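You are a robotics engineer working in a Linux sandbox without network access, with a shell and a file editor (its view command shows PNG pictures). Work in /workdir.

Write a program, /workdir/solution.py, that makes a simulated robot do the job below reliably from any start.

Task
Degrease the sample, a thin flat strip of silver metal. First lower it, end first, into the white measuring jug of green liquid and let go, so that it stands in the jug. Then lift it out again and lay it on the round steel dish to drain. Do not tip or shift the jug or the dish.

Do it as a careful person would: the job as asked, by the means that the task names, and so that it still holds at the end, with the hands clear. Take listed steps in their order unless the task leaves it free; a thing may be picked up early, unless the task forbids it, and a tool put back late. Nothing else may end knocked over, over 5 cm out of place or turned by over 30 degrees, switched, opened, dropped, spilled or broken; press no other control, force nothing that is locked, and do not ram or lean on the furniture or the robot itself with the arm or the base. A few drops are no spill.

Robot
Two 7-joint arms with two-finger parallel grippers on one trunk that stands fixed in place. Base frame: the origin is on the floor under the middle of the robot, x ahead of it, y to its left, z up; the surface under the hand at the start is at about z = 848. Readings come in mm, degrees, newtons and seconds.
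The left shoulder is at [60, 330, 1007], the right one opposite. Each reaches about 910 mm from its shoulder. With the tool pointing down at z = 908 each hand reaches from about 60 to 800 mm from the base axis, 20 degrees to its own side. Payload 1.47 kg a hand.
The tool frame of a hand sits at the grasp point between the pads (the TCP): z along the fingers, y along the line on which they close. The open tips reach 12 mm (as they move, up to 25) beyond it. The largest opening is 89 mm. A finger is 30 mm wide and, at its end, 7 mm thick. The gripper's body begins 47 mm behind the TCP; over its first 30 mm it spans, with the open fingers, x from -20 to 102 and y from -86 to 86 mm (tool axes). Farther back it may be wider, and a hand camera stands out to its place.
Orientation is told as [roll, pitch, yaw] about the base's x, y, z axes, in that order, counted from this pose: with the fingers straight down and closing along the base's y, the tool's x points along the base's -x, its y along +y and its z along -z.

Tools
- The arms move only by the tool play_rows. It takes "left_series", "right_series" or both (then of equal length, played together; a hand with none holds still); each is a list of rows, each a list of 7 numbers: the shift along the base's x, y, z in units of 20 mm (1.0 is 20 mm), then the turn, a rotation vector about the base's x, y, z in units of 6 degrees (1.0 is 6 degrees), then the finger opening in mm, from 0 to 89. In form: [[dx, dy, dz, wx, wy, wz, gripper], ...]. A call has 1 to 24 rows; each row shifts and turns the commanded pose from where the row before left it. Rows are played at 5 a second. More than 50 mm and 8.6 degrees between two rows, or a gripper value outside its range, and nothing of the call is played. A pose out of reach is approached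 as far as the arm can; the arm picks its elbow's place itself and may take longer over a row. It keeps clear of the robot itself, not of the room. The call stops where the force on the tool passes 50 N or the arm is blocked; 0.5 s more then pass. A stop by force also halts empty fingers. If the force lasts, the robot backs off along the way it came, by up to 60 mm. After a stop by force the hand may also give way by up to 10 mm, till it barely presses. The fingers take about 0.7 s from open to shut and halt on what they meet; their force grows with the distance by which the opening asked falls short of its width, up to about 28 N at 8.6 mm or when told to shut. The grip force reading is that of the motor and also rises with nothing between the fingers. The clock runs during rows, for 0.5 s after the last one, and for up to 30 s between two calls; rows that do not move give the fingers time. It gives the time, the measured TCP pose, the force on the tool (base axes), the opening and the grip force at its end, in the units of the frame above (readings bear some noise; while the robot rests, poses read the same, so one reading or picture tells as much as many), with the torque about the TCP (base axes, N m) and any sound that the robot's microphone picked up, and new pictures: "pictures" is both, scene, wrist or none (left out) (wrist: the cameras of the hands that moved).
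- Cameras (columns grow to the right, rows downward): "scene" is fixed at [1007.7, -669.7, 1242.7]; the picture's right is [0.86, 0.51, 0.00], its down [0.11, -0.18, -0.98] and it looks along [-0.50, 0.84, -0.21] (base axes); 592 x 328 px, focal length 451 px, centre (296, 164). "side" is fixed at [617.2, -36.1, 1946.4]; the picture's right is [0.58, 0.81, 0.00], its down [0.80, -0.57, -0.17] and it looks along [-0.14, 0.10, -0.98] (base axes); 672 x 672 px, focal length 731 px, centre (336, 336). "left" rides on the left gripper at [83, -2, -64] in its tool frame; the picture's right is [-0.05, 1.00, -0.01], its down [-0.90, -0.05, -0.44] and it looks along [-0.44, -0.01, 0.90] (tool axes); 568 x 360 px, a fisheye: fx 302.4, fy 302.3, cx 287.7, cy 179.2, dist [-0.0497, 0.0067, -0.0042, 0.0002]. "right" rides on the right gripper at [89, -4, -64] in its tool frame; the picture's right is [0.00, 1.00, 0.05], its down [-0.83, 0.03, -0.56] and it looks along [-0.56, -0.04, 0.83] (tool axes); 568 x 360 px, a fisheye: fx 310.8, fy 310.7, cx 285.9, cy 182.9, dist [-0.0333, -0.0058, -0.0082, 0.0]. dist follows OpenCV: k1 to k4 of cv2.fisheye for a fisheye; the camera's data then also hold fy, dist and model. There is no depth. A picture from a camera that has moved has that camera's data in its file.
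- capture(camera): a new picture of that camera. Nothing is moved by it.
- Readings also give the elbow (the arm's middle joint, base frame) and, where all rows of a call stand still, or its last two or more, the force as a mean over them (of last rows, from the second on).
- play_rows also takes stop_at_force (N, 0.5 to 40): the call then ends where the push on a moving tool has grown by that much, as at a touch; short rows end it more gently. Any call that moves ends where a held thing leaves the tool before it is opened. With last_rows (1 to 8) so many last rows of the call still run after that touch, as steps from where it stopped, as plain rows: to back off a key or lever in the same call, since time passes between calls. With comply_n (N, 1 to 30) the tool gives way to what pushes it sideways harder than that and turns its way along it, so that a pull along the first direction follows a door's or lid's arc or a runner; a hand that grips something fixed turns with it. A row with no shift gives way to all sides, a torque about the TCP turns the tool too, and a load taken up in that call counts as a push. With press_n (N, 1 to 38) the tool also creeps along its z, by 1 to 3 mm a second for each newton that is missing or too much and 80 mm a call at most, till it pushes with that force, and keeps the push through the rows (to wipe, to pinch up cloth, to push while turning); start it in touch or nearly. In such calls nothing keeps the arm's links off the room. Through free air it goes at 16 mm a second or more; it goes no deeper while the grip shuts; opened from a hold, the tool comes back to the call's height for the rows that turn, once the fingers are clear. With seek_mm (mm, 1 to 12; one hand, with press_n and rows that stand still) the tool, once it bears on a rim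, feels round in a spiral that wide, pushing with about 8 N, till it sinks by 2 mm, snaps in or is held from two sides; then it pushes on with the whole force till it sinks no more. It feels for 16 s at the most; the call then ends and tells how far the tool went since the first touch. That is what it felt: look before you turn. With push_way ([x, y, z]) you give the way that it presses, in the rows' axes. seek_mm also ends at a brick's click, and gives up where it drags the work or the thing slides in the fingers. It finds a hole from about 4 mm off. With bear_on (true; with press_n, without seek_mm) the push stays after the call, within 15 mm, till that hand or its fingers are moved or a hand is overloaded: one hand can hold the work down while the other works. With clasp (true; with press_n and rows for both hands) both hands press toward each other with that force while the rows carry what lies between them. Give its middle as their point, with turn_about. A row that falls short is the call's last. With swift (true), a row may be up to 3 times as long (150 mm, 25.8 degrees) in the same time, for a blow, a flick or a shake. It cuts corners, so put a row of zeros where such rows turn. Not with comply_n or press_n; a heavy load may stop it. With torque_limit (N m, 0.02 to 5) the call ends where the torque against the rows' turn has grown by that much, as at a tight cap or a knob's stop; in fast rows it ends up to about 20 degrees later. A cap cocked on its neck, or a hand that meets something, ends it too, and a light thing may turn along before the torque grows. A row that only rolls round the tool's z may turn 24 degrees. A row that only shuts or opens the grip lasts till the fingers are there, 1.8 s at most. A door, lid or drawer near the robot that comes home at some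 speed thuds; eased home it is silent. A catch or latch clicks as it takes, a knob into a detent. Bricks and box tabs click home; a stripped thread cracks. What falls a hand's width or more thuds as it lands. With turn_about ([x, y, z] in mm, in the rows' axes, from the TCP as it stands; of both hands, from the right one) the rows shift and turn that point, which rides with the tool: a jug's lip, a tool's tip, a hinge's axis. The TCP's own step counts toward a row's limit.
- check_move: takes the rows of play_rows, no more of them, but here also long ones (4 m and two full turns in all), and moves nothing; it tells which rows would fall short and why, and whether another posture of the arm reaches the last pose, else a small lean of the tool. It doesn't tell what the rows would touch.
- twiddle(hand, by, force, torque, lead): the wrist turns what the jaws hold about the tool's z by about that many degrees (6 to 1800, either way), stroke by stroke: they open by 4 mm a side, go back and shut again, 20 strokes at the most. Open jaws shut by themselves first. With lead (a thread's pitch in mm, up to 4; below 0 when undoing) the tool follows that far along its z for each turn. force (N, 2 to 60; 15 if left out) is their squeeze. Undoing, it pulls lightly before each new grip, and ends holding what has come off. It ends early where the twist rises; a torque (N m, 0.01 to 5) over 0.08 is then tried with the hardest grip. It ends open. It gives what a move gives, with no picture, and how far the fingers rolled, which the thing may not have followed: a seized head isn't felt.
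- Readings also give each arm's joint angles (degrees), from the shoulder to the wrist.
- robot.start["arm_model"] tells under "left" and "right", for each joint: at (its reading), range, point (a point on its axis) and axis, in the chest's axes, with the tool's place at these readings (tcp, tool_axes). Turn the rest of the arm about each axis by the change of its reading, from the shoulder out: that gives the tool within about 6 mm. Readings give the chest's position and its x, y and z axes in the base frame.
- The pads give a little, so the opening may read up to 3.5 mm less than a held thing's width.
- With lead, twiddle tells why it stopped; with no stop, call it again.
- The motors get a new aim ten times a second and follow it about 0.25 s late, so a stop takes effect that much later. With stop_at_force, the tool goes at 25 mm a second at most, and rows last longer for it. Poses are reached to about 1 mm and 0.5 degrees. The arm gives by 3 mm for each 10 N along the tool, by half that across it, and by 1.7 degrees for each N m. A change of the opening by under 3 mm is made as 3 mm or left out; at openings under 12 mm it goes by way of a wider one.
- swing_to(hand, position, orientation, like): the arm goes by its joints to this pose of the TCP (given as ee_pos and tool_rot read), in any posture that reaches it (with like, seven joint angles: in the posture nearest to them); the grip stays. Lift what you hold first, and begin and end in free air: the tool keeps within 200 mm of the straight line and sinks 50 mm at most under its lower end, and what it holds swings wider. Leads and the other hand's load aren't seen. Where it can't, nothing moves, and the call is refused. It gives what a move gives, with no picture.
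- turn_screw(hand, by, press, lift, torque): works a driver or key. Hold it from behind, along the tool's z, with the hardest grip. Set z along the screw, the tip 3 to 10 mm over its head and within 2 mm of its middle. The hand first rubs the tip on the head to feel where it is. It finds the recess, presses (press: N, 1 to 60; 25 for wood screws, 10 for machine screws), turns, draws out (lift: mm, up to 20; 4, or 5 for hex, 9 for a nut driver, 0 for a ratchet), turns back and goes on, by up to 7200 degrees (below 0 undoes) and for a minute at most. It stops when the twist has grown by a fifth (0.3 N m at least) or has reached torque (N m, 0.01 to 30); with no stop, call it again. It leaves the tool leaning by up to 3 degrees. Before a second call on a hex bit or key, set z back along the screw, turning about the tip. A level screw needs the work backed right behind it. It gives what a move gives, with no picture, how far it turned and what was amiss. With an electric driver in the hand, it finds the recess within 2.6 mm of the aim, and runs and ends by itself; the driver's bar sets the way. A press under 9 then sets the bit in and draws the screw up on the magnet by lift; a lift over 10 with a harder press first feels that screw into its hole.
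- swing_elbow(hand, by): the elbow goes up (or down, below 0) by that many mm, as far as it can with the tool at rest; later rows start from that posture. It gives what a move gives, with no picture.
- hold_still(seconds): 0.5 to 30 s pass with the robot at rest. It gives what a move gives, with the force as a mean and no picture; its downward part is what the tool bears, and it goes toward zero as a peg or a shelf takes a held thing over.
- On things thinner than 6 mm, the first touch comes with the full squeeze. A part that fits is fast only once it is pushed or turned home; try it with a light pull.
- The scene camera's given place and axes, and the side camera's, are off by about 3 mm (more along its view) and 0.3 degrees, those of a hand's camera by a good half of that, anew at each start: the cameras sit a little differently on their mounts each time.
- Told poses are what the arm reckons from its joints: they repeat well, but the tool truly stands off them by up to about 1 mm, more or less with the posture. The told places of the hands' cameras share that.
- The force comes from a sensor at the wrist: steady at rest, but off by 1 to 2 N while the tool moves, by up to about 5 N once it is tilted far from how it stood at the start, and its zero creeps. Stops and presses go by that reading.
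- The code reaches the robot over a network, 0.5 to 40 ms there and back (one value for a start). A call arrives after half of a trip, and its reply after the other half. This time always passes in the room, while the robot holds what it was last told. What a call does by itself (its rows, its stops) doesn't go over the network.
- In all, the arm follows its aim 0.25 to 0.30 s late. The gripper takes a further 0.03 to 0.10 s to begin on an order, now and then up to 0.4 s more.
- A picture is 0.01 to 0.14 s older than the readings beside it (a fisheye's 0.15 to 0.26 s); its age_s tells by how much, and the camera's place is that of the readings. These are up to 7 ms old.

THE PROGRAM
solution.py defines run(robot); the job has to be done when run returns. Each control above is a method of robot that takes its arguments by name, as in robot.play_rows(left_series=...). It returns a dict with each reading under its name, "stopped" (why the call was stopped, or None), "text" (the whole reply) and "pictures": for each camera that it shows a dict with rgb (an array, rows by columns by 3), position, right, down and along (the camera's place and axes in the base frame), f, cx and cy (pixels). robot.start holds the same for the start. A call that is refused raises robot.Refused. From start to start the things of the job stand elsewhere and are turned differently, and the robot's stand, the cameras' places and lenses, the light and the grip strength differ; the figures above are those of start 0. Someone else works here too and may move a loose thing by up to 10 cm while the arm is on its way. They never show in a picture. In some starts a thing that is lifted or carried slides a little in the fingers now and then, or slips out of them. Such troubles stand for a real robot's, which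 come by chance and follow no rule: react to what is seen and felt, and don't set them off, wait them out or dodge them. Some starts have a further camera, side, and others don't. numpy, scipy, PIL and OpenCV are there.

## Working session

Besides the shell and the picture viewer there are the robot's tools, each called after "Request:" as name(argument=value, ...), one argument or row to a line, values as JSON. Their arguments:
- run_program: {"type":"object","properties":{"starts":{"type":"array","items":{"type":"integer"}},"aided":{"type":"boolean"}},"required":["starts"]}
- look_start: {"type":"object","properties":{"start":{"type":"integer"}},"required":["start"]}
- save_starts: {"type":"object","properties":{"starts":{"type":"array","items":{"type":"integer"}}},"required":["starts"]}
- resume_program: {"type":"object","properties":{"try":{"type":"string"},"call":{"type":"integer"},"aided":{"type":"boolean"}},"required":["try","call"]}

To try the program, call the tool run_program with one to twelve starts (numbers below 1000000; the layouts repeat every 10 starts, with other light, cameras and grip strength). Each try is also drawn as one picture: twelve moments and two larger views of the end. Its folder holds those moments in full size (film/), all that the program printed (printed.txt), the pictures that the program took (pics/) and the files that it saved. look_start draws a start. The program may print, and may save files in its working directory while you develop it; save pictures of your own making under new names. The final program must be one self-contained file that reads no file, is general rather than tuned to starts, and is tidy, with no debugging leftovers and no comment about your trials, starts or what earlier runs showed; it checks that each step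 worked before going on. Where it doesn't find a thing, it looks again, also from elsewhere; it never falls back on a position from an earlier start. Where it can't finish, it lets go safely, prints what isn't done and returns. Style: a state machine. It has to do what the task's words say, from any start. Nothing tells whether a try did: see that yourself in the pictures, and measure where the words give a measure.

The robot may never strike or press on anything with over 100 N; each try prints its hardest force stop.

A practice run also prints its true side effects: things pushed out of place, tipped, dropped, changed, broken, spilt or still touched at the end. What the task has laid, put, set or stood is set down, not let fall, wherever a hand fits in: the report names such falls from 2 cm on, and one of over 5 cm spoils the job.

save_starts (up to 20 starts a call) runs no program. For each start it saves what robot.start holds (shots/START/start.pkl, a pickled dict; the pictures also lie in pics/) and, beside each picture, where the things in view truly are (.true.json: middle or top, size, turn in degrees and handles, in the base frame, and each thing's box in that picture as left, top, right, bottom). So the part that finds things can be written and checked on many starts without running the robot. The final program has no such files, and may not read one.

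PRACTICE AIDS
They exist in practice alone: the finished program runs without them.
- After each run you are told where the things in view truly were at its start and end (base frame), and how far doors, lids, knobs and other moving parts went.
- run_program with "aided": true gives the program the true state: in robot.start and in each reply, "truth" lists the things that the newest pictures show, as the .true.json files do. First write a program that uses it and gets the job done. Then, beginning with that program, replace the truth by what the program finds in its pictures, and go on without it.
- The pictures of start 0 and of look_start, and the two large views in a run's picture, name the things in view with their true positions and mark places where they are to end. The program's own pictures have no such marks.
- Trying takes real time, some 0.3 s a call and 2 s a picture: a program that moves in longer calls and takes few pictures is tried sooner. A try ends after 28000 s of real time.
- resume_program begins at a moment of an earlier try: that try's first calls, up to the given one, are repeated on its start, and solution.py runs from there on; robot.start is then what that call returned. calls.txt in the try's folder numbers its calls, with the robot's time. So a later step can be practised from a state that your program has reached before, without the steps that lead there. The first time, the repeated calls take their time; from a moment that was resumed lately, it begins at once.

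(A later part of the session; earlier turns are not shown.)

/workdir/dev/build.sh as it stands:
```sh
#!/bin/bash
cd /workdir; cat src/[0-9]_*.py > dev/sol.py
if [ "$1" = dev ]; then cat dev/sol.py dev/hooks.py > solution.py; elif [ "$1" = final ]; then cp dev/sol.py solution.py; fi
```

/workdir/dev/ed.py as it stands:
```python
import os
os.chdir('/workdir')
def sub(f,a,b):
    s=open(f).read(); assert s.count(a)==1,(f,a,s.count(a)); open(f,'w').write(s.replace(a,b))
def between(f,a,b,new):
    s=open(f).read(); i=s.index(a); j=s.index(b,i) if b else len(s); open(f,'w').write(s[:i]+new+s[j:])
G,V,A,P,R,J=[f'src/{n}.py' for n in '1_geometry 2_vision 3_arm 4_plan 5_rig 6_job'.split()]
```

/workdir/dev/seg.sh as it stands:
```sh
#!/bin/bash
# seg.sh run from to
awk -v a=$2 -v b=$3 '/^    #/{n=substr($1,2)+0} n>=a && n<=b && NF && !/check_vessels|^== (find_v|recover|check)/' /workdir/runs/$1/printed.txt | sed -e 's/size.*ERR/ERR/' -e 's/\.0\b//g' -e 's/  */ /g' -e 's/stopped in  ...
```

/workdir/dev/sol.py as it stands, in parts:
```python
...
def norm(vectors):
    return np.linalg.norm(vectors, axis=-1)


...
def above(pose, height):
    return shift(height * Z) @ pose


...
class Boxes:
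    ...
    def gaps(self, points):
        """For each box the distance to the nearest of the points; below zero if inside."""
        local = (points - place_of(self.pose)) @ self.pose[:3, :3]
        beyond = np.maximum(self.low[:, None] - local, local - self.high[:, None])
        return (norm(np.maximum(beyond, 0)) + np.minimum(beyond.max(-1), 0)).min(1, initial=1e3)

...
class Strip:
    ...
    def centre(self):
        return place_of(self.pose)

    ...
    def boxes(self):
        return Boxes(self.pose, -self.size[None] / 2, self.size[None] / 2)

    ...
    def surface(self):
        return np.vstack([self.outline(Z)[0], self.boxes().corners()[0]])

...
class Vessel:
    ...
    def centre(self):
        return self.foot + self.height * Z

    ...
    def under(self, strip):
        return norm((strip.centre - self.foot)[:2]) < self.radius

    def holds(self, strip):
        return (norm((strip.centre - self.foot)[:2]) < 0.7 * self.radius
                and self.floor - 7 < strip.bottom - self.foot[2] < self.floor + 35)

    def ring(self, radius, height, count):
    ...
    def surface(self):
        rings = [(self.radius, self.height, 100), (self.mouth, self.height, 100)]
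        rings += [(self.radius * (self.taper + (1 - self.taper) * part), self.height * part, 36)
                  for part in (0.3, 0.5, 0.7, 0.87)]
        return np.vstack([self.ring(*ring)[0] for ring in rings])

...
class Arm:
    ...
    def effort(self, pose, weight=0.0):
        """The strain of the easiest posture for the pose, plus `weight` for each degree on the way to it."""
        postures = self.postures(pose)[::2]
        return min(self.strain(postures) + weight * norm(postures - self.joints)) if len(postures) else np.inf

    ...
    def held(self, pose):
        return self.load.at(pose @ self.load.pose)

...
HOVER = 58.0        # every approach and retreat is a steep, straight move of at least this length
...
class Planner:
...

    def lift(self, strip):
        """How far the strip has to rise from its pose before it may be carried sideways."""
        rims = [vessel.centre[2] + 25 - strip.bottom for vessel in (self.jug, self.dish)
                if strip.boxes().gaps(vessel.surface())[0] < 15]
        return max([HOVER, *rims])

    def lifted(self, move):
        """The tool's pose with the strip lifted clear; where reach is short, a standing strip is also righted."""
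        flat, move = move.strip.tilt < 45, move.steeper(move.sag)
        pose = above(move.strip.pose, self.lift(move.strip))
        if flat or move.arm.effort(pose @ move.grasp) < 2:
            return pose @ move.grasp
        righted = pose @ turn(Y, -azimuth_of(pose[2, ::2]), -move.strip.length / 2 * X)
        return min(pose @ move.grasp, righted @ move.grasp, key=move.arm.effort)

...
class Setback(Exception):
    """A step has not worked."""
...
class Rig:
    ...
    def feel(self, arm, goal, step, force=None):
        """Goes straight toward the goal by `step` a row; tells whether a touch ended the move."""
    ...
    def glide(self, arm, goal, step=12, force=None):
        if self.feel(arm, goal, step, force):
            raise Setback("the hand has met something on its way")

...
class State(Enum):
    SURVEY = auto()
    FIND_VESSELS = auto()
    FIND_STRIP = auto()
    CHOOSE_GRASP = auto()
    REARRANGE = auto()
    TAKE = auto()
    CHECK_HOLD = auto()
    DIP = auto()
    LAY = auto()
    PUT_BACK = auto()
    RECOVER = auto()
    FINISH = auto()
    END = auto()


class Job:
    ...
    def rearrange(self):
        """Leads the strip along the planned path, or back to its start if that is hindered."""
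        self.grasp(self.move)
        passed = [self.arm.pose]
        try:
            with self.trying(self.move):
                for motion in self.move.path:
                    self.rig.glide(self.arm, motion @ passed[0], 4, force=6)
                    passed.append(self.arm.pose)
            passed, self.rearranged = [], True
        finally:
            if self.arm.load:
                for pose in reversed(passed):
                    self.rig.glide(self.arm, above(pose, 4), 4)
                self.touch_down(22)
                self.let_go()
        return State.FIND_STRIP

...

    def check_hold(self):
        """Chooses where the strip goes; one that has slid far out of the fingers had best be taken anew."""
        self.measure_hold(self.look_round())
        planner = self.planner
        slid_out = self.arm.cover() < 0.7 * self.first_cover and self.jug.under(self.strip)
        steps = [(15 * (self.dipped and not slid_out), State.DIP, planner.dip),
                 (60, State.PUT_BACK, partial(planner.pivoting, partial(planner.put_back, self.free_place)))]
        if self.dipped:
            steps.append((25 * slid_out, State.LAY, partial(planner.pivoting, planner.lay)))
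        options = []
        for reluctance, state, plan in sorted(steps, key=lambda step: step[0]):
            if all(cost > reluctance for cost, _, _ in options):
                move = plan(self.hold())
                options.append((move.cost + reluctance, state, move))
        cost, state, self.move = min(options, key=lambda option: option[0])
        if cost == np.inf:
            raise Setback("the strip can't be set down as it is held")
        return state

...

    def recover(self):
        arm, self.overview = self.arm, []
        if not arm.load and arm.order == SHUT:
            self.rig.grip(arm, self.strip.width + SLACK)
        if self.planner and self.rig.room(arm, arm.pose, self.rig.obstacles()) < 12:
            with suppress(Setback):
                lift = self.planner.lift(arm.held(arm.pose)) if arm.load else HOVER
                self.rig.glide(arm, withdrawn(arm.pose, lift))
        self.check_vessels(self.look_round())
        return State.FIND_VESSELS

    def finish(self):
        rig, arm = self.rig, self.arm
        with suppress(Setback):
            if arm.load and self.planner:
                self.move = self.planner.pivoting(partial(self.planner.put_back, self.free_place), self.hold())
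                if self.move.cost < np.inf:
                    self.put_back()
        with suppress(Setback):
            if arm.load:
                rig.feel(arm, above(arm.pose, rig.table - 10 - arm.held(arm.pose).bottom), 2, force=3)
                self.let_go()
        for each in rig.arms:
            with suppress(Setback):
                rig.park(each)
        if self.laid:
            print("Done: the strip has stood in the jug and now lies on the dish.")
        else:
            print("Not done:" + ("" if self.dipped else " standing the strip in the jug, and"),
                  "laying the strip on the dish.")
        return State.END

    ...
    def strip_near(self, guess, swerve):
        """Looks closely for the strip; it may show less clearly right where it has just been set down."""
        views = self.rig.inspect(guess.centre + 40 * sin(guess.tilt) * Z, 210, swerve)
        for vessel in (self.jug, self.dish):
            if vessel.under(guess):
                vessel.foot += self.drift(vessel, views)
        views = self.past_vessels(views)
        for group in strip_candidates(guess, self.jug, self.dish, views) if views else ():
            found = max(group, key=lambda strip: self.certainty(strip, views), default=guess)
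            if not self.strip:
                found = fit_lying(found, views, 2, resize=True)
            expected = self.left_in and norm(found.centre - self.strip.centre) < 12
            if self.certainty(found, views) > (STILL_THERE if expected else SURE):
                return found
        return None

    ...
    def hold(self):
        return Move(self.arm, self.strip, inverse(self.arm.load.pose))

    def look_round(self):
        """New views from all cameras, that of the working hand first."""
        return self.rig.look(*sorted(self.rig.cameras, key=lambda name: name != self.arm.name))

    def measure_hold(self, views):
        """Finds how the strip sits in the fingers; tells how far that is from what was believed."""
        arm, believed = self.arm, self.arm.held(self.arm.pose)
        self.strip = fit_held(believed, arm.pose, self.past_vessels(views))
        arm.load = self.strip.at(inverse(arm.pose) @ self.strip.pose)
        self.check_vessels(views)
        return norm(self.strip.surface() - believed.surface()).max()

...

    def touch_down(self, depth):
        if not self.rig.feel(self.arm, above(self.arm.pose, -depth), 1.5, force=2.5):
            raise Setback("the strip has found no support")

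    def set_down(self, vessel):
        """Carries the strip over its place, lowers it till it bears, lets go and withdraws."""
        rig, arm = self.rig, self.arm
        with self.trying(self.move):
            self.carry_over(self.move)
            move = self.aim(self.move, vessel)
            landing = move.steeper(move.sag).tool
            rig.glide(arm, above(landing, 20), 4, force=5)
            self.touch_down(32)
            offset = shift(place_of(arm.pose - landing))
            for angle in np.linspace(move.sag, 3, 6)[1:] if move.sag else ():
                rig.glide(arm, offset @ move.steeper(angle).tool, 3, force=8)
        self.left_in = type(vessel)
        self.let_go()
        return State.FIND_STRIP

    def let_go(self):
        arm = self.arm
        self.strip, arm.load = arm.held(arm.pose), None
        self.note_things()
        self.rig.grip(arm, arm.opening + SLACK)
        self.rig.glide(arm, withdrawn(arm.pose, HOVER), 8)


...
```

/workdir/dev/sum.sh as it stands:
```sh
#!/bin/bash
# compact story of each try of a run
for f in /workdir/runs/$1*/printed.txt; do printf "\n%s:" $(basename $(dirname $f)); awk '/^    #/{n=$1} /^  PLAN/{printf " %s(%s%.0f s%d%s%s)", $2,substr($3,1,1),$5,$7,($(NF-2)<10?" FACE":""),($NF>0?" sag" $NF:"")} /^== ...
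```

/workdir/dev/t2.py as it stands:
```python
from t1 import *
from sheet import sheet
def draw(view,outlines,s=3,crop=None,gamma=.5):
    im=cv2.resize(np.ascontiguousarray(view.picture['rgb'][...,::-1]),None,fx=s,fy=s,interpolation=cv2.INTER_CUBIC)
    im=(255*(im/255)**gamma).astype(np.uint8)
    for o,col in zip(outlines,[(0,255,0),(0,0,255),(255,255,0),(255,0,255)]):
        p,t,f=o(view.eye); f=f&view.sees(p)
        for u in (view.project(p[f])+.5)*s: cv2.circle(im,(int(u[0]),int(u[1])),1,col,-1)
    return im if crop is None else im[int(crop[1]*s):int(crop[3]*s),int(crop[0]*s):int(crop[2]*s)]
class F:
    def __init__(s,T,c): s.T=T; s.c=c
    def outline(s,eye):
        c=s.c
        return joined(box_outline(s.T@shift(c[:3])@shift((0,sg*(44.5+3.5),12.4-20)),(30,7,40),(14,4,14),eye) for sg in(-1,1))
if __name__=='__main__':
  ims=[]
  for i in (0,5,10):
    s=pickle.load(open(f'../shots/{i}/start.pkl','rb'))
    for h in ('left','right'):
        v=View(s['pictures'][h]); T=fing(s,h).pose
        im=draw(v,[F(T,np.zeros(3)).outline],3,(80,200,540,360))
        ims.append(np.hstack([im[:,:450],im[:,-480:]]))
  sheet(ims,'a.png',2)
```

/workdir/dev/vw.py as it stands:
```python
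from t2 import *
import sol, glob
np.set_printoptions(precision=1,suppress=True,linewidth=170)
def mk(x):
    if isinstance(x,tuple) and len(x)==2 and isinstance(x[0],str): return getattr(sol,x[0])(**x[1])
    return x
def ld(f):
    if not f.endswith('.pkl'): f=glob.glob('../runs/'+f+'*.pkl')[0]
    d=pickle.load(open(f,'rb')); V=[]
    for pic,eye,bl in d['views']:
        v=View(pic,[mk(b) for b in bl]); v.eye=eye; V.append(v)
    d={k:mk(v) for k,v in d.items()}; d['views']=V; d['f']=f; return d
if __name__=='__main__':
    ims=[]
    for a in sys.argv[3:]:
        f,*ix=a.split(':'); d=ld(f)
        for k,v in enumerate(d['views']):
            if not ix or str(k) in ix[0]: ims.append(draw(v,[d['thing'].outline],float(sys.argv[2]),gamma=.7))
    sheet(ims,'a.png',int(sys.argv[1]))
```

View /workdir/dev/a.png

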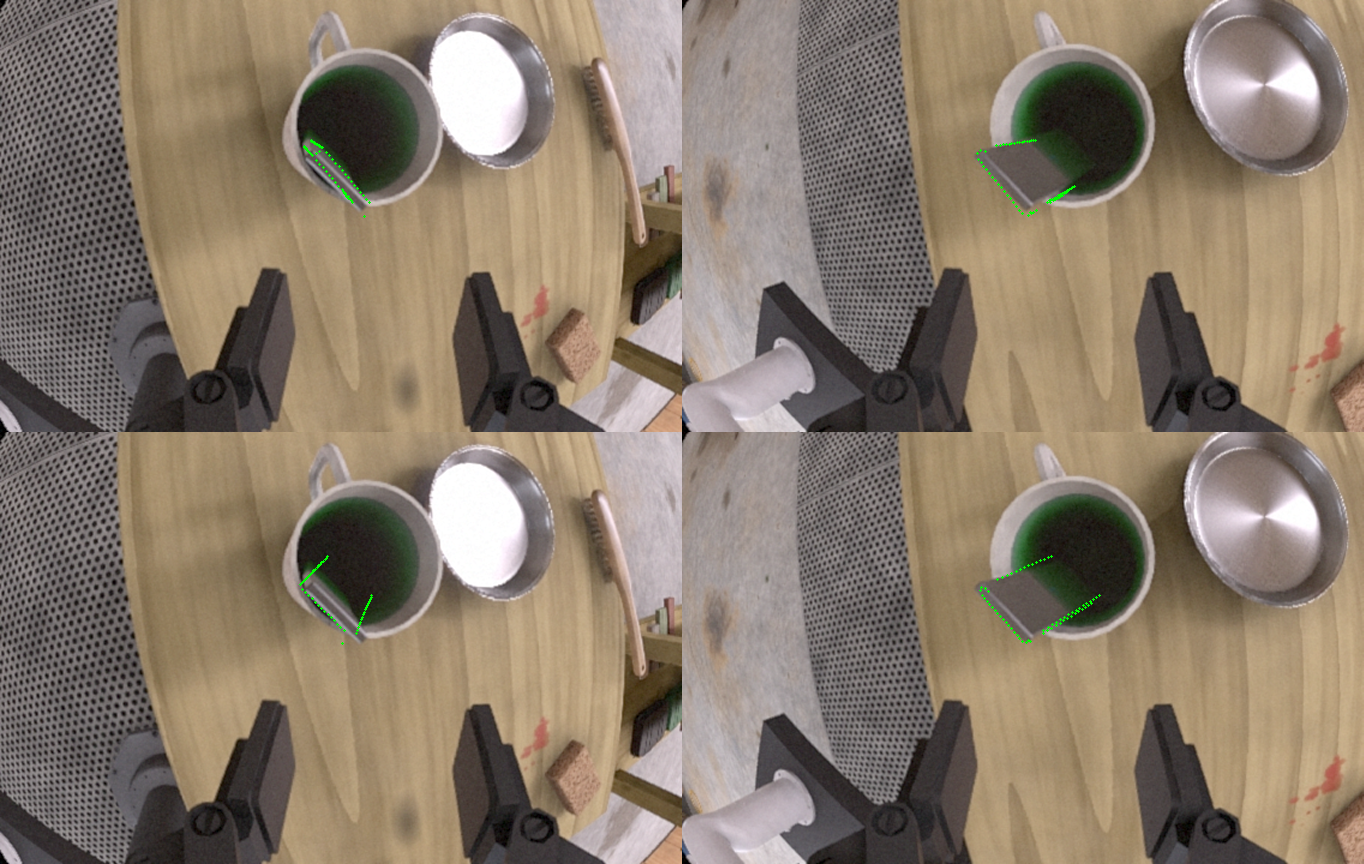

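```bash
cd /workdir/dev && python - <<'E'
from ed import *
sub(G,'''        return (norm((strip.centre - self.foot)[:2]) < 0.7 * self.radius
                and self.floor - 7 < strip.bottom - self.foot[2] < self.floor + 35)
''','''        return (norm((strip.centre - self.foot)[:2]) < 0.7 * self.radius
                and strip.bottom - 35 < self.foot[2] + self.floor < strip.centre[2] - 5)
''')
between(P,'    def lift(self, strip):','    def lifted(self, move):','''    def depth(self, strip):
        """How far the strip is below the height at which it may be carried sideways."""
        rims = [vessel.centre[2] for vessel in (self.jug, self.dish)
                if vessel.under(strip) or strip.boxes().gaps(vessel.surface())[0] < 15]
        return max([self.table, *rims]) + 25 - strip.bottom

    def lift(self, strip):
        return max(HOVER, self.depth(strip))

''')
sub(J,'''    CHECK_HOLD = auto()
''','''    CHECK_HOLD = auto()
    CHOOSE_GOAL = auto()
''')
sub(J,'''    PUT_BACK = auto()
''','''    PUT_BACK = auto()
    LOWER = auto()
''')
sub(J,'''                self.touch_down(22)
                self.let_go()
''','''                self.lower()
''')
between(J,'    def check_hold(self):','        planner = self.planner\n        slid_out','''    def check_hold(self):
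        """Finds how the strip hangs, and lifts it further if it has sagged."""
        for _ in range(4):
            self.measure_hold(self.look_round())
            if self.planner.depth(self.strip) < 15:
                return State.CHOOSE_GOAL
            higher = self.planner.lifted(self.hold())
            if self.arm.effort(higher) == np.inf:
                break
            self.rig.glide(self.arm, higher, 10)
        self.failed.append(self.move.tool)
        return State.LOWER

    def choose_goal(self):
        """Chooses where the strip goes; one that has slid far out of the fingers had best be taken anew."""
''')
sub(J,'''    def recover(self):''','''    def lower(self):
        """Lowers the strip right where it is till it bears, and lets go."""
        rig, arm = self.rig, self.arm
        rig.feel(arm, above(arm.pose, rig.table - 25 - arm.held(arm.pose).bottom), 1.5, force=2.5)
        self.let_go()
        return State.FIND_STRIP

    def recover(self):''')
sub(J,'''                rig.feel(arm, above(arm.pose, rig.table - 10 - arm.held(arm.pose).bottom), 2, force=3)
                self.let_go()
''','''                self.lower()
''')
between(J,'    def touch_down(self, depth):','    def set_down(self, vessel):','')
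sub(J,'''            self.touch_down(32)
''','''            if not rig.feel(arm, above(landing, -12), 1.5, force=2.5):
                raise Setback("the strip has found no support")
''')
sub(J,'norm(found.centre - self.strip.centre) < 12','norm((found.centre - self.strip.centre) * (1, 1, 0.5)) < 12')
E
cd .. && bash dev/build.sh dev && python -c "import solution" && grep -h "STOP\|stopped" runs/017*/printed.txt | wc -l; grep -h "no support" runs/01*/printed.txt | sort | uniq -c
```

```text
40
      1 REARRANGE: the strip has found no support
```

```bash
cd /workdir && grep -n "def lower\|def choose_goal\|def depth\|touch_down" src/*.py && bash dev/build.sh dev && python -c "import solution" && ls runs | tail -2
```

```text
src/4_plan.py:104:    def depth(self, strip):
src/6_job.py:143:    def choose_goal(self):
src/6_job.py:170:    def lower(self):
017_start208
017_start209
```

Request:
run_program(
  starts=[205,214,215,216,224,225,226,234,235,211],
  aided=true,
)

```text
start 205: the program ran to its end; ended at 283 s after 167 calls; force stops 0; side effects: none; picture: runs/018_start205/film.png
truly, at the start (base frame, mm): marked flat bar middle [601.0, -205.0, 851.0], turned -53.0 degrees; measuring jug middle [729.0, 66.0, 903.0], turned 48.0 degrees; steel parts dish middle [852.0, -44.0, 869.0], turned 177.0 degrees
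truly, at the end (base frame, mm): marked flat bar middle [826.0, -60.0, 883.0], turned -150.0 degrees; measuring jug middle [730.0, 66.0, 903.0], turned 48.0 degrees; steel parts dish middle [852.0, -44.0, 869.0], turned 177.0 degrees

start 214: the program ran to its end; ended at 250 s after 154 calls; force stops 0; side effects: none; picture: runs/018_start214/film.png
truly, at the start (base frame, mm): marked flat bar middle [536.0, -274.0, 853.0], turned 52.0 degrees; measuring jug middle [842.0, -142.0, 905.0], turned 35.0 degrees; steel parts dish middle [833.0, 115.0, 871.0], turned -155.0 degrees
truly, at the end (base frame, mm): marked flat bar middle [814.0, 104.0, 884.0], turned -150.0 degrees; measuring jug middle [842.0, -142.0, 905.0], turned 35.0 degrees; steel parts dish middle [833.0, 115.0, 871.0], turned -155.0 degrees

start 215: the program ran to its end; ended at 251 s after 140 calls; force stops 0; side effects: none; picture: runs/018_start215/film.png
truly, at the start (base frame, mm): marked flat bar middle [601.0, -205.0, 851.0], turned -53.0 degrees; measuring jug middle [729.0, 66.0, 903.0], turned 48.0 degrees; steel parts dish middle [852.0, -44.0, 869.0], turned 177.0 degrees
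truly, at the end (base frame, mm): marked flat bar middle [870.0, -40.0, 882.0], turned 14.0 degrees; measuring jug middle [730.0, 67.0, 903.0], turned 48.0 degrees; steel parts dish middle [851.0, -44.0, 869.0], turned 177.0 degrees

start 216: the program ran to its end; ended at 197 s after 116 calls; force stops 0; side effects: none; picture: runs/018_start216/film.png
truly, at the start (base frame, mm): marked flat bar middle [422.0, -134.0, 852.0], turned -147.0 degrees; measuring jug middle [645.0, -226.0, 904.0], turned -51.0 degrees; steel parts dish middle [853.0, -7.0, 870.0], turned -33.0 degrees
truly, at the end (base frame, mm): marked flat bar middle [869.0, 2.0, 882.0], turned -151.0 degrees; measuring jug middle [645.0, -226.0, 904.0], turned -51.0 degrees; steel parts dish middle [853.0, -7.0, 870.0], turned -33.0 degrees

start 224: the program ran to its end; ended at 190 s after 115 calls; force stops 0; side effects: none; picture: runs/018_start224/film.png
truly, at the start (base frame, mm): marked flat bar middle [536.0, -274.0, 853.0], turned 52.0 degrees; measuring jug middle [842.0, -142.0, 905.0], turned 35.0 degrees; steel parts dish middle [833.0, 115.0, 871.0], turned -155.0 degrees
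truly, at the end (base frame, mm): marked flat bar middle [849.0, 123.0, 884.0], turned -150.0 degrees; measuring jug middle [843.0, -142.0, 905.0], turned 35.0 degrees; steel parts dish middle [833.0, 114.0, 871.0], turned -154.0 degrees

start 225: the program ran to its end; ended at 196 s after 121 calls; force stops 0; side effects: none; picture: runs/018_start225/film.png
truly, at the start (base frame, mm): marked flat bar middle [601.0, -205.0, 851.0], turned -53.0 degrees; measuring jug middle [729.0, 66.0, 903.0], turned 48.0 degrees; steel parts dish middle [852.0, -44.0, 869.0], turned 177.0 degrees
truly, at the end (base frame, mm): marked flat bar middle [871.0, -32.0, 882.0], turned -150.0 degrees; measuring jug middle [730.0, 66.0, 903.0], turned 48.0 degrees; steel parts dish middle [852.0, -44.0, 869.0], turned 177.0 degrees

start 226: the program ran to its end; ended at 197 s after 115 calls; force stops 0; side effects: none; picture: runs/018_start226/film.png
truly, at the start (base frame, mm): marked flat bar middle [422.0, -134.0, 852.0], turned -147.0 degrees; measuring jug middle [645.0, -226.0, 904.0], turned -51.0 degrees; steel parts dish middle [853.0, -7.0, 870.0], turned -33.0 degrees
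truly, at the end (base frame, mm): marked flat bar middle [872.0, 5.0, 883.0], turned -150.0 degrees; measuring jug middle [645.0, -226.0, 904.0], turned -51.0 degrees; steel parts dish middle [853.0, -7.0, 870.0], turned -33.0 degrees

start 234: the program ran to its end; ended at 265 s after 161 calls; force stops 0; side effects: none; picture: runs/018_start234/film.png
truly, at the start (base frame, mm): marked flat bar middle [536.0, -274.0, 853.0], turned 52.0 degrees; measuring jug middle [842.0, -142.0, 905.0], turned 35.0 degrees; steel parts dish middle [833.0, 115.0, 871.0], turned -155.0 degrees
truly, at the end (base frame, mm): marked flat bar middle [826.0, 123.0, 882.0], turned 135.0 degrees; measuring jug middle [842.0, -142.0, 905.0], turned 35.0 degrees; steel parts dish middle [833.0, 115.0, 871.0], turned -155.0 degrees

start 235: the program ran to its end; ended at 312 s after 193 calls; force stops 0; side effects: spilled 4 ml or g; measure cup was pushed out of place; something was spilt; picture: runs/018_start235/film.png
truly, at the start (base frame, mm): marked flat bar middle [601.0, -205.0, 851.0], turned -53.0 degrees; measuring jug middle [729.0, 66.0, 903.0], turned 48.0 degrees; steel parts dish middle [852.0, -44.0, 869.0], turned 177.0 degrees
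truly, at the end (base frame, mm): marked flat bar middle [872.0, -36.0, 882.0], turned -165.0 degrees; measuring jug middle [708.0, 68.0, 903.0], turned 13.0 degrees; steel parts dish middle [850.0, -43.0, 869.0], turned 177.0 degrees

start 211: the program ran to its end; ended at 617 s after 446 calls; force stops 0; side effects: none; picture: runs/018_start211/film.png
truly, at the start (base frame, mm): marked flat bar middle [389.0, -45.0, 854.0], turned 72.0 degrees; measuring jug middle [614.0, -153.0, 906.0], turned 3.0 degrees; steel parts dish middle [748.0, 98.0, 872.0], turned -62.0 degrees
truly, at the end (base frame, mm): marked flat bar middle [605.0, -144.0, 917.0], turned 62.0 degrees; measuring jug middle [618.0, -147.0, 906.0], turned 12.0 degrees; steel parts dish middle [748.0, 98.0, 872.0], turned -62.0 degrees
```

```bash
cd /workdir && bash dev/sum.sh 018 2200
```

```text
018_start205: take(r10 s0) #40 TAKE: GONE; take(r10 s0) dip(r14 s-2) take(r6 s25) lay(r6 s20) #118 LAY: slid; lay(r14 s78 sag40) #167 Done: ; 167 calls 282.8 s cpu 107;

018_start211: take(l8 s0) #42 TAKE: slipped; take(r10 s0) dip(r10 s1) take(l4 s15) #112 TAKE: GONE; take(l4 s15) #134 TAKE: GONE; take(l4 s15) #156 TAKE: GONE; take(l4 s15) #178 TAKE: GONE; take(l4 s15) #200 TAKE: GONE; take(l4 s15) #222 TAKE: GONE; take(l4 s15) #244 TAKE: GONE; take(l4 s15) #266 TAKE: GONE; take(l4 s15) #288 TAKE: GONE; take(l4 s15) #310 TAKE: GONE; take(l4 s15) #332 TAKE: GONE; take(l4 s15) #354 TAKE: GONE; take(l4 s15) #376 TAKE: GONE; take(l4 s15) #398 TAKE: GONE; take(l4 s15) #420 TAKE: GONE; take(l4 s15) #442 TAKE: GONE; #442 !! moved jug [614, -153, 906] -> [618, -147, 906]; #446 Not done: laying the strip on the dish.; 446 calls 616.6 s cpu 183;

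018_start214: take(r18 s0) #40 TAKE: slipped; take(r23 s0) dip(r21 s1) take(r16 s35) restand(l999 s-180) lay(r10 s36) #113 LAY: slid; lay(r12 s74 sag40) #154 Done: ; 154 calls 249.9 s cpu 90;

018_start215: take(r11 s0) #37 TAKE: GONE; take(r11 s0) dip(r17 s-2) take(r13 s25) restand(l999 s-180) lay(r6 s25) #140 Done: ; 140 calls 250.9 s cpu 97;

018_start216: take(l12 s0) dip(l12 s0) take(r10 s30) lay(r6 s31) #116 Done: ; 116 calls 197.2 s cpu 65;

018_start224: take(r17 s0) dip(r18 s0) take(r16 s35) restand(l999 s-180) lay(r7 s36) #115 Done: ; 115 calls 189.7 s cpu 60;

018_start225: take(r11 s0) dip(r11 s0) take(r9 s25) lay(r6 s26) #121 Done: ; 121 calls 196.2 s cpu 63;

018_start226: take(l10 s0) dip(l10 s2) take(r8 s25) lay(r5 s28) #115 Done: ; 115 calls 197.2 s cpu 61;

018_start234: take(r18 s0) #30 TAKE: GONE; take(r18 s0) dip(r28 s-1) take(l999 s0) restand(r18 s30) rearrange take(l8 s35) lay(l3 s42) #161 Done: ; 161 calls 264.8 s cpu 84;

018_start235: take(r11 s0) dip(r12 s0) take(r10 s25) #86 !! moved jug [730, 66, 903] -> [708, 68, 903]; #87 TAKE: slipped; #88 RECOVER: the jug is GONE; take(r22 s35) restand(l16 s75) rearrange take(r10 s25) lay(r5 s26) #193 Done: ; 193 calls 311.8 s cpu 90;
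```

```bash
cd /workdir && bash dev/seg.sh 018_start211 94 135 | cut -c1-170; bash dev/seg.sh 018_start211 438 446;  echo ------; bash dev/seg.sh 018_start235 62 90
```

```text
 #94 176s play_ r [611.2 -153.2 992.2] F[0.2 -1.1 1.1] g39.9/27.7 bar [624, -153, 925] y1 t82 rel [-60.2 -0.3 32.4] STOP
 #95 177s play_ r [611.2 -153.1 992.2] F[0. -1.1 1.3] g53.6/0 bar [626, -153, 925] y2 t80 
 #96 179s play_ r [611.4 -152.8 1049.9] F[0.2 -0.6 1.3] g53.6/0 bar [626, -153, 925] y2 t80 
== find_strip #96 t=179 cpu=78
 #97 182s swing r [583.9 -148.5 1065.1] F[0.3 -0.6 1.2] g53.6/0.1 dq 1 bar [626, -153, 925] y2 t80 
 #98 184s swing r [556.9 -143.4 1079.5] F[0.1 -0.5 0.6] g53.6/0 dq 4 bar [626, -153, 925] y2 t80 
 #101 186s swing r [576.7 -206.6 1077.9] F[0. -0.3 0.4] g53.6/0.1 dq 2 bar [626, -153, 925] y2 t80 
 SEE drift v22 sup 0.75 [0.79, 0.71] jug [595.4 -154.4 962.2] r 47.9 h 111 handle 2 ERR [-0.6 -0.5 1.2] yaw 3
 SEE strip_near v23 sup 0.84 [0.84, 0.76] strip [626. -154.1 924.9] az 1.1 tilt 80.9 ERR [-0. -1.1 -0.1] (yaw 2 tilt 80)
== choose_grasp #103 t=187 cpu=83
 PLAN take left cost 4.1 slant 15 roll 0 g [61.1 0. 19.6] az 1 rise 80.9 tool [616.3 -154.6 988.3] span 40 sag 0
== take #103 t=187 cpu=84
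 #104 195s swing r [326.1 -380. 1214.7] F[0.2 -0.5 0.6] g53.6/0.1 dq 9 bar [626, -153, 925] y2 t80 
 #105 196s play_ l [328.9 368.2 1213.3] F[1.7 0.9 1.4] g54/0.1 bar [626, -153, 925] y2 t80 
 #106 198s swing l [473.2 106.2 1130. ] F[0.4 0.5 0.4] g54/0 dq 2 bar [626, -153, 925] y2 t80 
 #107 201s swing l [617.8 -153.6 1061.6] F[-0.1 0.3 1.8] g54/0.3 dq 3 bar [626, -153, 925] y2 t80 
 #108 202s swing l [616.1 -154.2 1046.3] F[0.3 0.4 1.5] g54/0 dq 4 bar [626, -153, 925] y2 t80 
 #109 205s play_ l [616.4 -154.8 1020.5] F[0.2 0.2 1.7] g54/0.2 bar [626, -153, 925] y2 t80 
 SEE offset_of v24 sup 0.95 [0.95] strip [626. -155.6 924.8] az -4.7 tilt 80.9 ERR [0. -2.6 -0.2] (yaw 2 tilt 80)
 #112 208s play_ l [616.7 -157.3 997.4] F[0. 0.1 1.5] g54/0 bar [626, -153, 925] y2 t80 
 SEE offset_of v25 sup 0.16 [0.16] strip [626. -156.1 924.5] az -3.8 tilt 80.9 ERR [-0. -3.1 -0.5] (yaw 2 tilt 80)
TAKE: the strip is no longer where it was
 #115 211s play_ l [616.1 -157.1 1055.5] F[0.1 0.1 1.5] g54/0 bar [626, -153, 925] y2 t80 
== find_strip #120 t=212 cpu=85
 #121 214s swing l [590.4 -151. 1063. ] F[0.2 0.5 1.1] g54/0 dq 1 bar [626, -153, 925] y2 t80 
 #122 216s swing l [564.3 -144.4 1070.5] F[-0.2 0.4 0.5] g54/0.1 dq 1 bar [626, -153, 925] y2 t80 
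 #125 218s swing l [603.2 -98.2 1071.9] F[0.9 0.6 0.1] g54/0 dq 1 bar [626, -153, 925] y2 t80 
 SEE drift v28 sup 0.71 [0.73, 0.69] jug [593.9 -155.7 962.2] r 47.9 h 111 handle 2 ERR [-2.1 -1.8 1.2] yaw 3
 SEE strip_near v29 sup 0.93 [0.9, 0.97] strip [624.5 -155.2 924. ] az 0.6 tilt 81.1 ERR [-1.5 -2.2 -1. ] (yaw 2 tilt 80)
== choose_grasp #127 t=219 cpu=89
 PLAN take left cost 4.5 slant 15 roll 0 g [61.9 0. 19.8] az 1 rise 81.1 tool [614.5 -155.6 988.2] span 40 sag 0
== take #127 t=219 cpu=91
 #128 226s play_ l [603.6 -97.8 1071.7] F[1. 0.6 0.3] g54/0.2 bar [626, -153, 925] y2 t80 
 #129 228s swing l [609.3 -126.4 1059.5] F[-0.1 0.4 0.8] g54/0.1 dq 2 bar [626, -153, 925] y2 t80 
 #130 229s swing l [614.4 -155.7 1046. ] F[0.4 0.2 1.6] g54/0.1 dq 2 bar [626, -153, 925] y2 t80 
 #131 232s play_ l [614.2 -156.1 1020.7] F[0.2 0. 1.8] g54/0.1 bar [626, -153, 925] y2 t80 
 SEE offset_of v30 sup 0.96 [0.96] strip [624.7 -156.2 925. ] az -4.8 tilt 81.1 ERR [-1.3 -3.2 -0. ] (yaw 2 tilt 80)
 #134 235s play_ l [614.1 -157.5 995.9] F[0. 0.3 1.4] g54/0 bar [626, -153, 925] y2 t80 
 SEE offset_of v31 sup 0.14 [0.14] strip [624.6 -156.8 924.4] az -3.1 tilt 81.1 ERR [-1.4 -3.8 -0.6] (yaw 2 tilt 80)
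TAKE: the strip is no longer where it was
 #438 606s swing l [614.8 -155.8 1046.7] F[1.1 -0.5 1.7] g54/0 dq 2 bar [626, -153, 925] y2 t80 
 #439 608s play_ l [614.5 -155.9 1020.8] F[0.8 -0.3 1.6] g54/0.1 bar [626, -153, 925] y2 t80 
 SEE offset_of v114 sup 0.89 [0.89] strip [623.2 -154.3 925.2] az -1.9 tilt 79.8 ERR [-2.8 -1.3 0.2] (yaw 2 tilt 80)
 #442 611s play_ l [614.4 -155. 998.5] F[1. -0.2 1.7] g54/0.1 bar [626, -153, 925] y2 t80 
 SEE offset_of v115 sup 0.14 [0.14] strip [623.1 -154.8 924.5] az 7.5 tilt 79.8 ERR [-2.9 -1.8 -0.5] (yaw 2 tilt 80)
TAKE: the strip is no longer where it was
== finish #444 t=612 cpu=183
 !! moved jug [614, -153, 906] -> [618, -147, 906]
 #445 614s swing l [471.9 107. 1105.9] F[0.5 -0.2 0.6] g54/0.2 dq 0 bar [605, -144, 917] y62 t59 
 #446 617s swing l [329. 368.3 1213.9] F[2.6 0.4 1.2] g54/0.1 dq 21 bar [605, -144, 917] y62 t59 
Not done: laying the strip on the dish.
END 446 calls 616.6 s cpu 183
------
 #62 109s play_ r [731.1 57.1 1020.9] F[1. -0.3 -2.4] g39.9/27 bar [742, 60, 960] y15 t79 rel [-57.7 -0.2 22.5] 
 #63 111s play_ r [730.6 57.8 1001.3] F[1.3 -0.1 -2.4] g39.9/28 bar [741, 61, 941] y15 t79 rel [-57.2 -0.6 22.1] 
 #64 114s play_ r [730.5 57.8 982. ] F[1.4 -0.2 -0.4] g39.9/27.7 bar [741, 61, 921] y15 t79 rel [-57.7 -0.6 22.6] STOP
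 #65 115s play_ r [730.5 57.8 982.1] F[1.1 -0.1 0.1] g53.5/0.1 bar [743, 61, 921] y18 t76 
 #66 118s play_ r [731. 57.3 1040.1] F[1.3 -0.4 -0.1] g53.5/0 bar [743, 61, 921] y18 t76 
== find_strip #66 t=118 cpu=45
 #67 120s swing r [710.9 30. 1052.1] F[0.8 -0.2 0.1] g53.5/0.1 dq 1 bar [743, 61, 921] y18 t76 
 #68 121s swing r [691. 1.3 1064.1] F[1.1 -0.3 0.1] g53.5/0.1 dq 1 bar [743, 61, 921] y18 t76 
 #71 124s swing r [659.5 57.4 1060.5] F[0.4 -0.1 0. ] g53.5/0.1 dq 1 bar [743, 61, 921] y18 t76 
 SEE drift v13 sup 0.71 [0.7, 0.71] jug [717.5 53.7 959.8] r 47.7 h 111.5 handle 48 ERR [-0.5 0. 1.8] yaw 48
 SEE strip_near v14 sup 0.87 [0.86, 0.88] strip [743.1 62. 920.1] az 16.3 tilt 75.8 ERR [0.1 1. -0.9] (yaw 18 tilt 76)
== choose_grasp #73 t=125 cpu=50
 PLAN take right cost 10 slant 25 roll 0 g [67.3 0. 17.5] az 16 rise 75.8 tool [742.7 61.5 989.6] span 40 sag 0
== take #73 t=125 cpu=52
 #74 132s play_ r [659.5 57.9 1060.7] F[0.3 0. -0.1] g53.5/0 bar [743, 61, 921] y18 t76 
 #75 134s swing r [687.6 58.7 1056.6] F[0.5 0. 0.1] g53.5/0 dq 0 bar [743, 61, 921] y18 t76 
 #76 136s swing r [714.7 61.1 1051.5] F[0.6 0.1 0. ] g53.5/0 dq 1 bar [743, 61, 921] y18 t76 
 #77 138s swing r [742.4 61.6 1047.6] F[0.6 -0.2 -0.1] g53.5/0 dq 2 bar [743, 61, 921] y18 t76 
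 #78 140s play_ r [742.6 61.6 1021.4] F[0.8 -0.3 0.3] g53.5/0 bar [743, 61, 921] y18 t76 
 SEE offset_of v15 sup 0.98 [0.98] strip [743.6 61.8 921.6] az 16.4 tilt 75.8 ERR [0.6 0.8 0.6] (yaw 18 tilt 76)
 #81 144s play_ r [742.9 61.6 998.6] F[0.6 -0.3 0.2] g53.5/0 bar [743, 61, 921] y18 t76 
 SEE offset_of v16 sup 1.00 [1] strip [743.5 61.4 920.9] az 16.2 tilt 75.8 ERR [0.5 0.4 -0.1] (yaw 18 tilt 76)
 #84 147s play_ r [742.2 60.4 988.2] F[0.8 -0.1 -0.1] g53.5/0.1 bar [743, 61, 921] y18 t76 
 #85 148s play_ r [742.7 60.5 988.9] F[0.8 -0.2 -0.1] g39.9/27.7 bar [743, 61, 921] y18 t76 rel [52.4 0.3 43.2] 
 #86 150s play_ r [742.7 60.4 1001.3] F[0.6 -0.3 -2.4] g39.9/27.7 bar [744, 61, 933] y17 t76 rel [52.1 -0. 44.2] 
 !! moved jug [730, 66, 903] -> [708, 68, 903]
 #87 152s play_ r [742.8 60.6 1059.8] F[0.7 -0.3 -0.2] g0/22.8 bar [670, 63, 919] y175 t110 rel [152.7 23.5 35.5] STOP
TAKE: the strip has slipped out of the fingers
 #88 153s play_ r [742.8 60.6 1059.6] F[0.5 -0.5 -0.1] g53.9/0.3 bar [670, 63, 919] y175 t110 
RECOVER: the jug is no longer where it was
```

```bash
cd /workdir/dev && OMP_NUM_THREADS=1 python vw.py 2 1.1 018_start211/v24 018_start211/v25 018_start235/v15 018_start235/v16; cd ..; cat dev/slips.py; for r in 011 012 013 014 015 016 017 018; do python dev/slips.py $r; done 2>&1 | cut -c1-170 | tail -70
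```

```text
import glob,re,sys,numpy as np
for f in sorted(glob.glob('/workdir/runs/0*/printed.txt')):
    run=f.split('/')[-2]
    if run[:3]<sys.argv[1]: continue
    L=open(f).read().split('\n'); prev=None; mv=''
    for i,l in enumerate(L):
        if '!! moved' in l:
            a,b=[np.array(eval(x)) for x in re.findall(r'\[[^\]]*\]',l)]; mv=f"{l.split()[2]} moved {b-a}"
        m=re.match(r'\s+#(\d+) (\d+)s (\w+) (\w) \[([^\]]*)\].* g([\d.]+)/.*bar (\[[^\]]*\]) y(\S+) t(\S+)',l)
        if m:
            cur=(int(m[1]),m[3],np.array(m[5].split(),float),float(m[6]),np.array(eval(m[7])),m[8],m[9])
            if prev and 35<prev[3]<43 and cur[3]<30: print(run[:3],run[9:],'#',cur[0],cur[1],'dz %.0f'%(cur[2][2]-prev[2][2]),prev[4].astype(int),prev[5],prev[6],'->',(cur[4]-prev[4]).astype(int),cur[5],cur[6],mv)
            prev=cur; mv=''
013 188 # 43 play_ dz 47 [732 145 874] -151.0 0 -> [ -1  -4 -13] -140.0 0 
013 188 # 71 play_ dz 46 [731 141 873] -140.0 0 -> [ -5  -1 -12] -146.0 0 
013 188 # 98 play_ dz 45 [726 140 874] -147.0 0 -> [ -3   1 -13] -155.0 0 
013 188 # 184 play_ dz -2 [ 824 -104  932] -18.0 82 -> [ 5 -2  0] -17.0 78 
014 183 # 60 play_ dz 46 [ 366 -213  869] -46.0 0 -> [  0  -2 -12] -49.0 0 
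014 184 # 225 swing dz 108 [ 536 -274  911] 51.0 0 -> [ 12   8 -58] 56.0 0 
014 184 # 337 play_ dz 35 [ 550 -266  865] 56.0 1 -> [  0   1 -12] 56.0 0 
014 184 # 458 swing dz 112 [ 549 -266  911] 56.0 0 -> [  1  11 -58] 85.0 0 
014 184 # 484 play_ dz 34 [ 551 -256  865] 85.0 1 -> [  1   0 -12] 84.0 0 
014 184 # 640 play_ dz 41 [ 555 -251  864] 84.0 1 -> [  0   1 -11] 83.0 0 
014 184 # 673 swing dz 112 [ 556 -250  908] 83.0 3 -> [ 11   6 -55] 87.0 0 
014 184 # 717 play_ dz 45 [ 604 -202  865] 86.0 0 -> [  2   3 -12] 97.0 0 
014 184 # 798 swing dz 112 [ 606 -200  912] 97.0 0 -> [ -1 -13 -59] 78.0 0 
014 184 # 831 swing dz 111 [ 605 -213  912] 78.0 0 -> [  5  13 -59] 53.0 0 
014 184 # 900 play_ dz 34 [ 610 -200  865] 54.0 0 -> [  3   0 -12] 58.0 0 
014 184 # 927 play_ dz 12 [ 613 -200  853] 58.0 0 -> [0 1 0] 57.0 0 
016 145 # 148 play_ dz 57 [737  73 921] -134.0 78 -> [-8  2  1] -133.0 82 jug moved [ 0. -3.  0.]
017 201 # 42 play_ dz 33 [389 -44 866] 72.0 0 -> [ -1  -2 -12] 73.0 0 
017 201 # 70 play_ dz 33 [388 -46 867] 73.0 0 -> [  1   0 -13] 72.0 0 
017 209 # 47 play_ dz 46 [ 508 -117  861] -145.0 0 -> [  0  -4 -12] -136.0 0 
017 209 # 79 swing dz 93 [ 508 -121  907] -136.0 0 -> [  3 -17 -58] -133.0 0 
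018 211 # 42 play_ dz 40 [389 -44 866] 72.0 0 -> [ -1  -1 -12] 68.0 0 
018 214 # 40 play_ dz 34 [ 536 -274  866] 52.0 0 -> [ -1   0 -13] 54.0 0 
018 235 # 87 play_ dz 58 [744  61 933] 17.0 76 -> [-74   2 -14] 175.0 110 jug moved [-22.   2.   0.]
014 183 # 60 play_ dz 46 [ 366 -213  869] -46.0 0 -> [  0  -2 -12] -49.0 0 
014 184 # 225 swing dz 108 [ 536 -274  911] 51.0 0 -> [ 12   8 -58] 56.0 0 
014 184 # 337 play_ dz 35 [ 550 -266  865] 56.0 1 -> [  0   1 -12] 56.0 0 
014 184 # 458 swing dz 112 [ 549 -266  911] 56.0 0 -> [  1  11 -58] 85.0 0 
014 184 # 484 play_ dz 34 [ 551 -256  865] 85.0 1 -> [  1   0 -12] 84.0 0 
014 184 # 640 play_ dz 41 [ 555 -251  864] 84.0 1 -> [  0   1 -11] 83.0 0 
014 184 # 673 swing dz 112 [ 556 -250  908] 83.0 3 -> [ 11   6 -55] 87.0 0 
014 184 # 717 play_ dz 45 [ 604 -202  865] 86.0 0 -> [  2   3 -12] 97.0 0 
014 184 # 798 swing dz 112 [ 606 -200  912] 97.0 0 -> [ -1 -13 -59] 78.0 0 
014 184 # 831 swing dz 111 [ 605 -213  912] 78.0 0 -> [  5  13 -59] 53.0 0 
014 184 # 900 play_ dz 34 [ 610 -200  865] 54.0 0 -> [  3   0 -12] 58.0 0 
014 184 # 927 play_ dz 12 [ 613 -200  853] 58.0 0 -> [0 1 0] 57.0 0 
016 145 # 148 play_ dz 57 [737  73 921] -134.0 78 -> [-8  2  1] -133.0 82 jug moved [ 0. -3.  0.]
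017 201 # 42 play_ dz 33 [389 -44 866] 72.0 0 -> [ -1  -2 -12] 73.0 0 
017 201 # 70 play_ dz 33 [388 -46 867] 73.0 0 -> [  1   0 -13] 72.0 0 
017 209 # 47 play_ dz 46 [ 508 -117  861] -145.0 0 -> [  0  -4 -12] -136.0 0 
017 209 # 79 swing dz 93 [ 508 -121  907] -136.0 0 -> [  3 -17 -58] -133.0 0 
018 211 # 42 play_ dz 40 [389 -44 866] 72.0 0 -> [ -1  -1 -12] 68.0 0 
018 214 # 40 play_ dz 34 [ 536 -274  866] 52.0 0 -> [ -1   0 -13] 54.0 0 
018 235 # 87 play_ dz 58 [744  61 933] 17.0 76 -> [-74   2 -14] 175.0 110 jug moved [-22.   2.   0.]
016 145 # 148 play_ dz 57 [737  73 921] -134.0 78 -> [-8  2  1] -133.0 82 jug moved [ 0. -3.  0.]
017 201 # 42 play_ dz 33 [389 -44 866] 72.0 0 -> [ -1  -2 -12] 73.0 0 
017 201 # 70 play_ dz 33 [388 -46 867] 73.0 0 -> [  1   0 -13] 72.0 0 
017 209 # 47 play_ dz 46 [ 508 -117  861] -145.0 0 -> [  0  -4 -12] -136.0 0 
017 209 # 79 swing dz 93 [ 508 -121  907] -136.0 0 -> [  3 -17 -58] -133.0 0 
018 211 # 42 play_ dz 40 [389 -44 866] 72.0 0 -> [ -1  -1 -12] 68.0 0 
018 214 # 40 play_ dz 34 [ 536 -274  866] 52.0 0 -> [ -1   0 -13] 54.0 0 
018 235 # 87 play_ dz 58 [744  61 933] 17.0 76 -> [-74   2 -14] 175.0 110 jug moved [-22.   2.   0.]
016 145 # 148 play_ dz 57 [737  73 921] -134.0 78 -> [-8  2  1] -133.0 82 jug moved [ 0. -3.  0.]
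017 201 # 42 play_ dz 33 [389 -44 866] 72.0 0 -> [ -1  -2 -12] 73.0 0 
017 201 # 70 play_ dz 33 [388 -46 867] 73.0 0 -> [  1   0 -13] 72.0 0 
017 209 # 47 play_ dz 46 [ 508 -117  861] -145.0 0 -> [  0  -4 -12] -136.0 0 
017 209 # 79 swing dz 93 [ 508 -121  907] -136.0 0 -> [  3 -17 -58] -133.0 0 
018 211 # 42 play_ dz 40 [389 -44 866] 72.0 0 -> [ -1  -1 -12] 68.0 0 
018 214 # 40 play_ dz 34 [ 536 -274  866] 52.0 0 -> [ -1   0 -13] 54.0 0 
018 235 # 87 play_ dz 58 [744  61 933] 17.0 76 -> [-74   2 -14] 175.0 110 jug moved [-22.   2.   0.]
017 201 # 42 play_ dz 33 [389 -44 866] 72.0 0 -> [ -1  -2 -12] 73.0 0 
017 201 # 70 play_ dz 33 [388 -46 867] 73.0 0 -> [  1   0 -13] 72.0 0 
017 209 # 47 play_ dz 46 [ 508 -117  861] -145.0 0 -> [  0  -4 -12] -136.0 0 
017 209 # 79 swing dz 93 [ 508 -121  907] -136.0 0 -> [  3 -17 -58] -133.0 0 
018 211 # 42 play_ dz 40 [389 -44 866] 72.0 0 -> [ -1  -1 -12] 68.0 0 
018 214 # 40 play_ dz 34 [ 536 -274  866] 52.0 0 -> [ -1   0 -13] 54.0 0 
018 235 # 87 play_ dz 58 [744  61 933] 17.0 76 -> [-74   2 -14] 175.0 110 jug moved [-22.   2.   0.]
018 211 # 42 play_ dz 40 [389 -44 866] 72.0 0 -> [ -1  -1 -12] 68.0 0 
018 214 # 40 play_ dz 34 [ 536 -274  866] 52.0 0 -> [ -1   0 -13] 54.0 0 
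018 235 # 87 play_ dz 58 [744  61 933] 17.0 76 -> [-74   2 -14] 175.0 110 jug moved [-22.   2.   0.]
```

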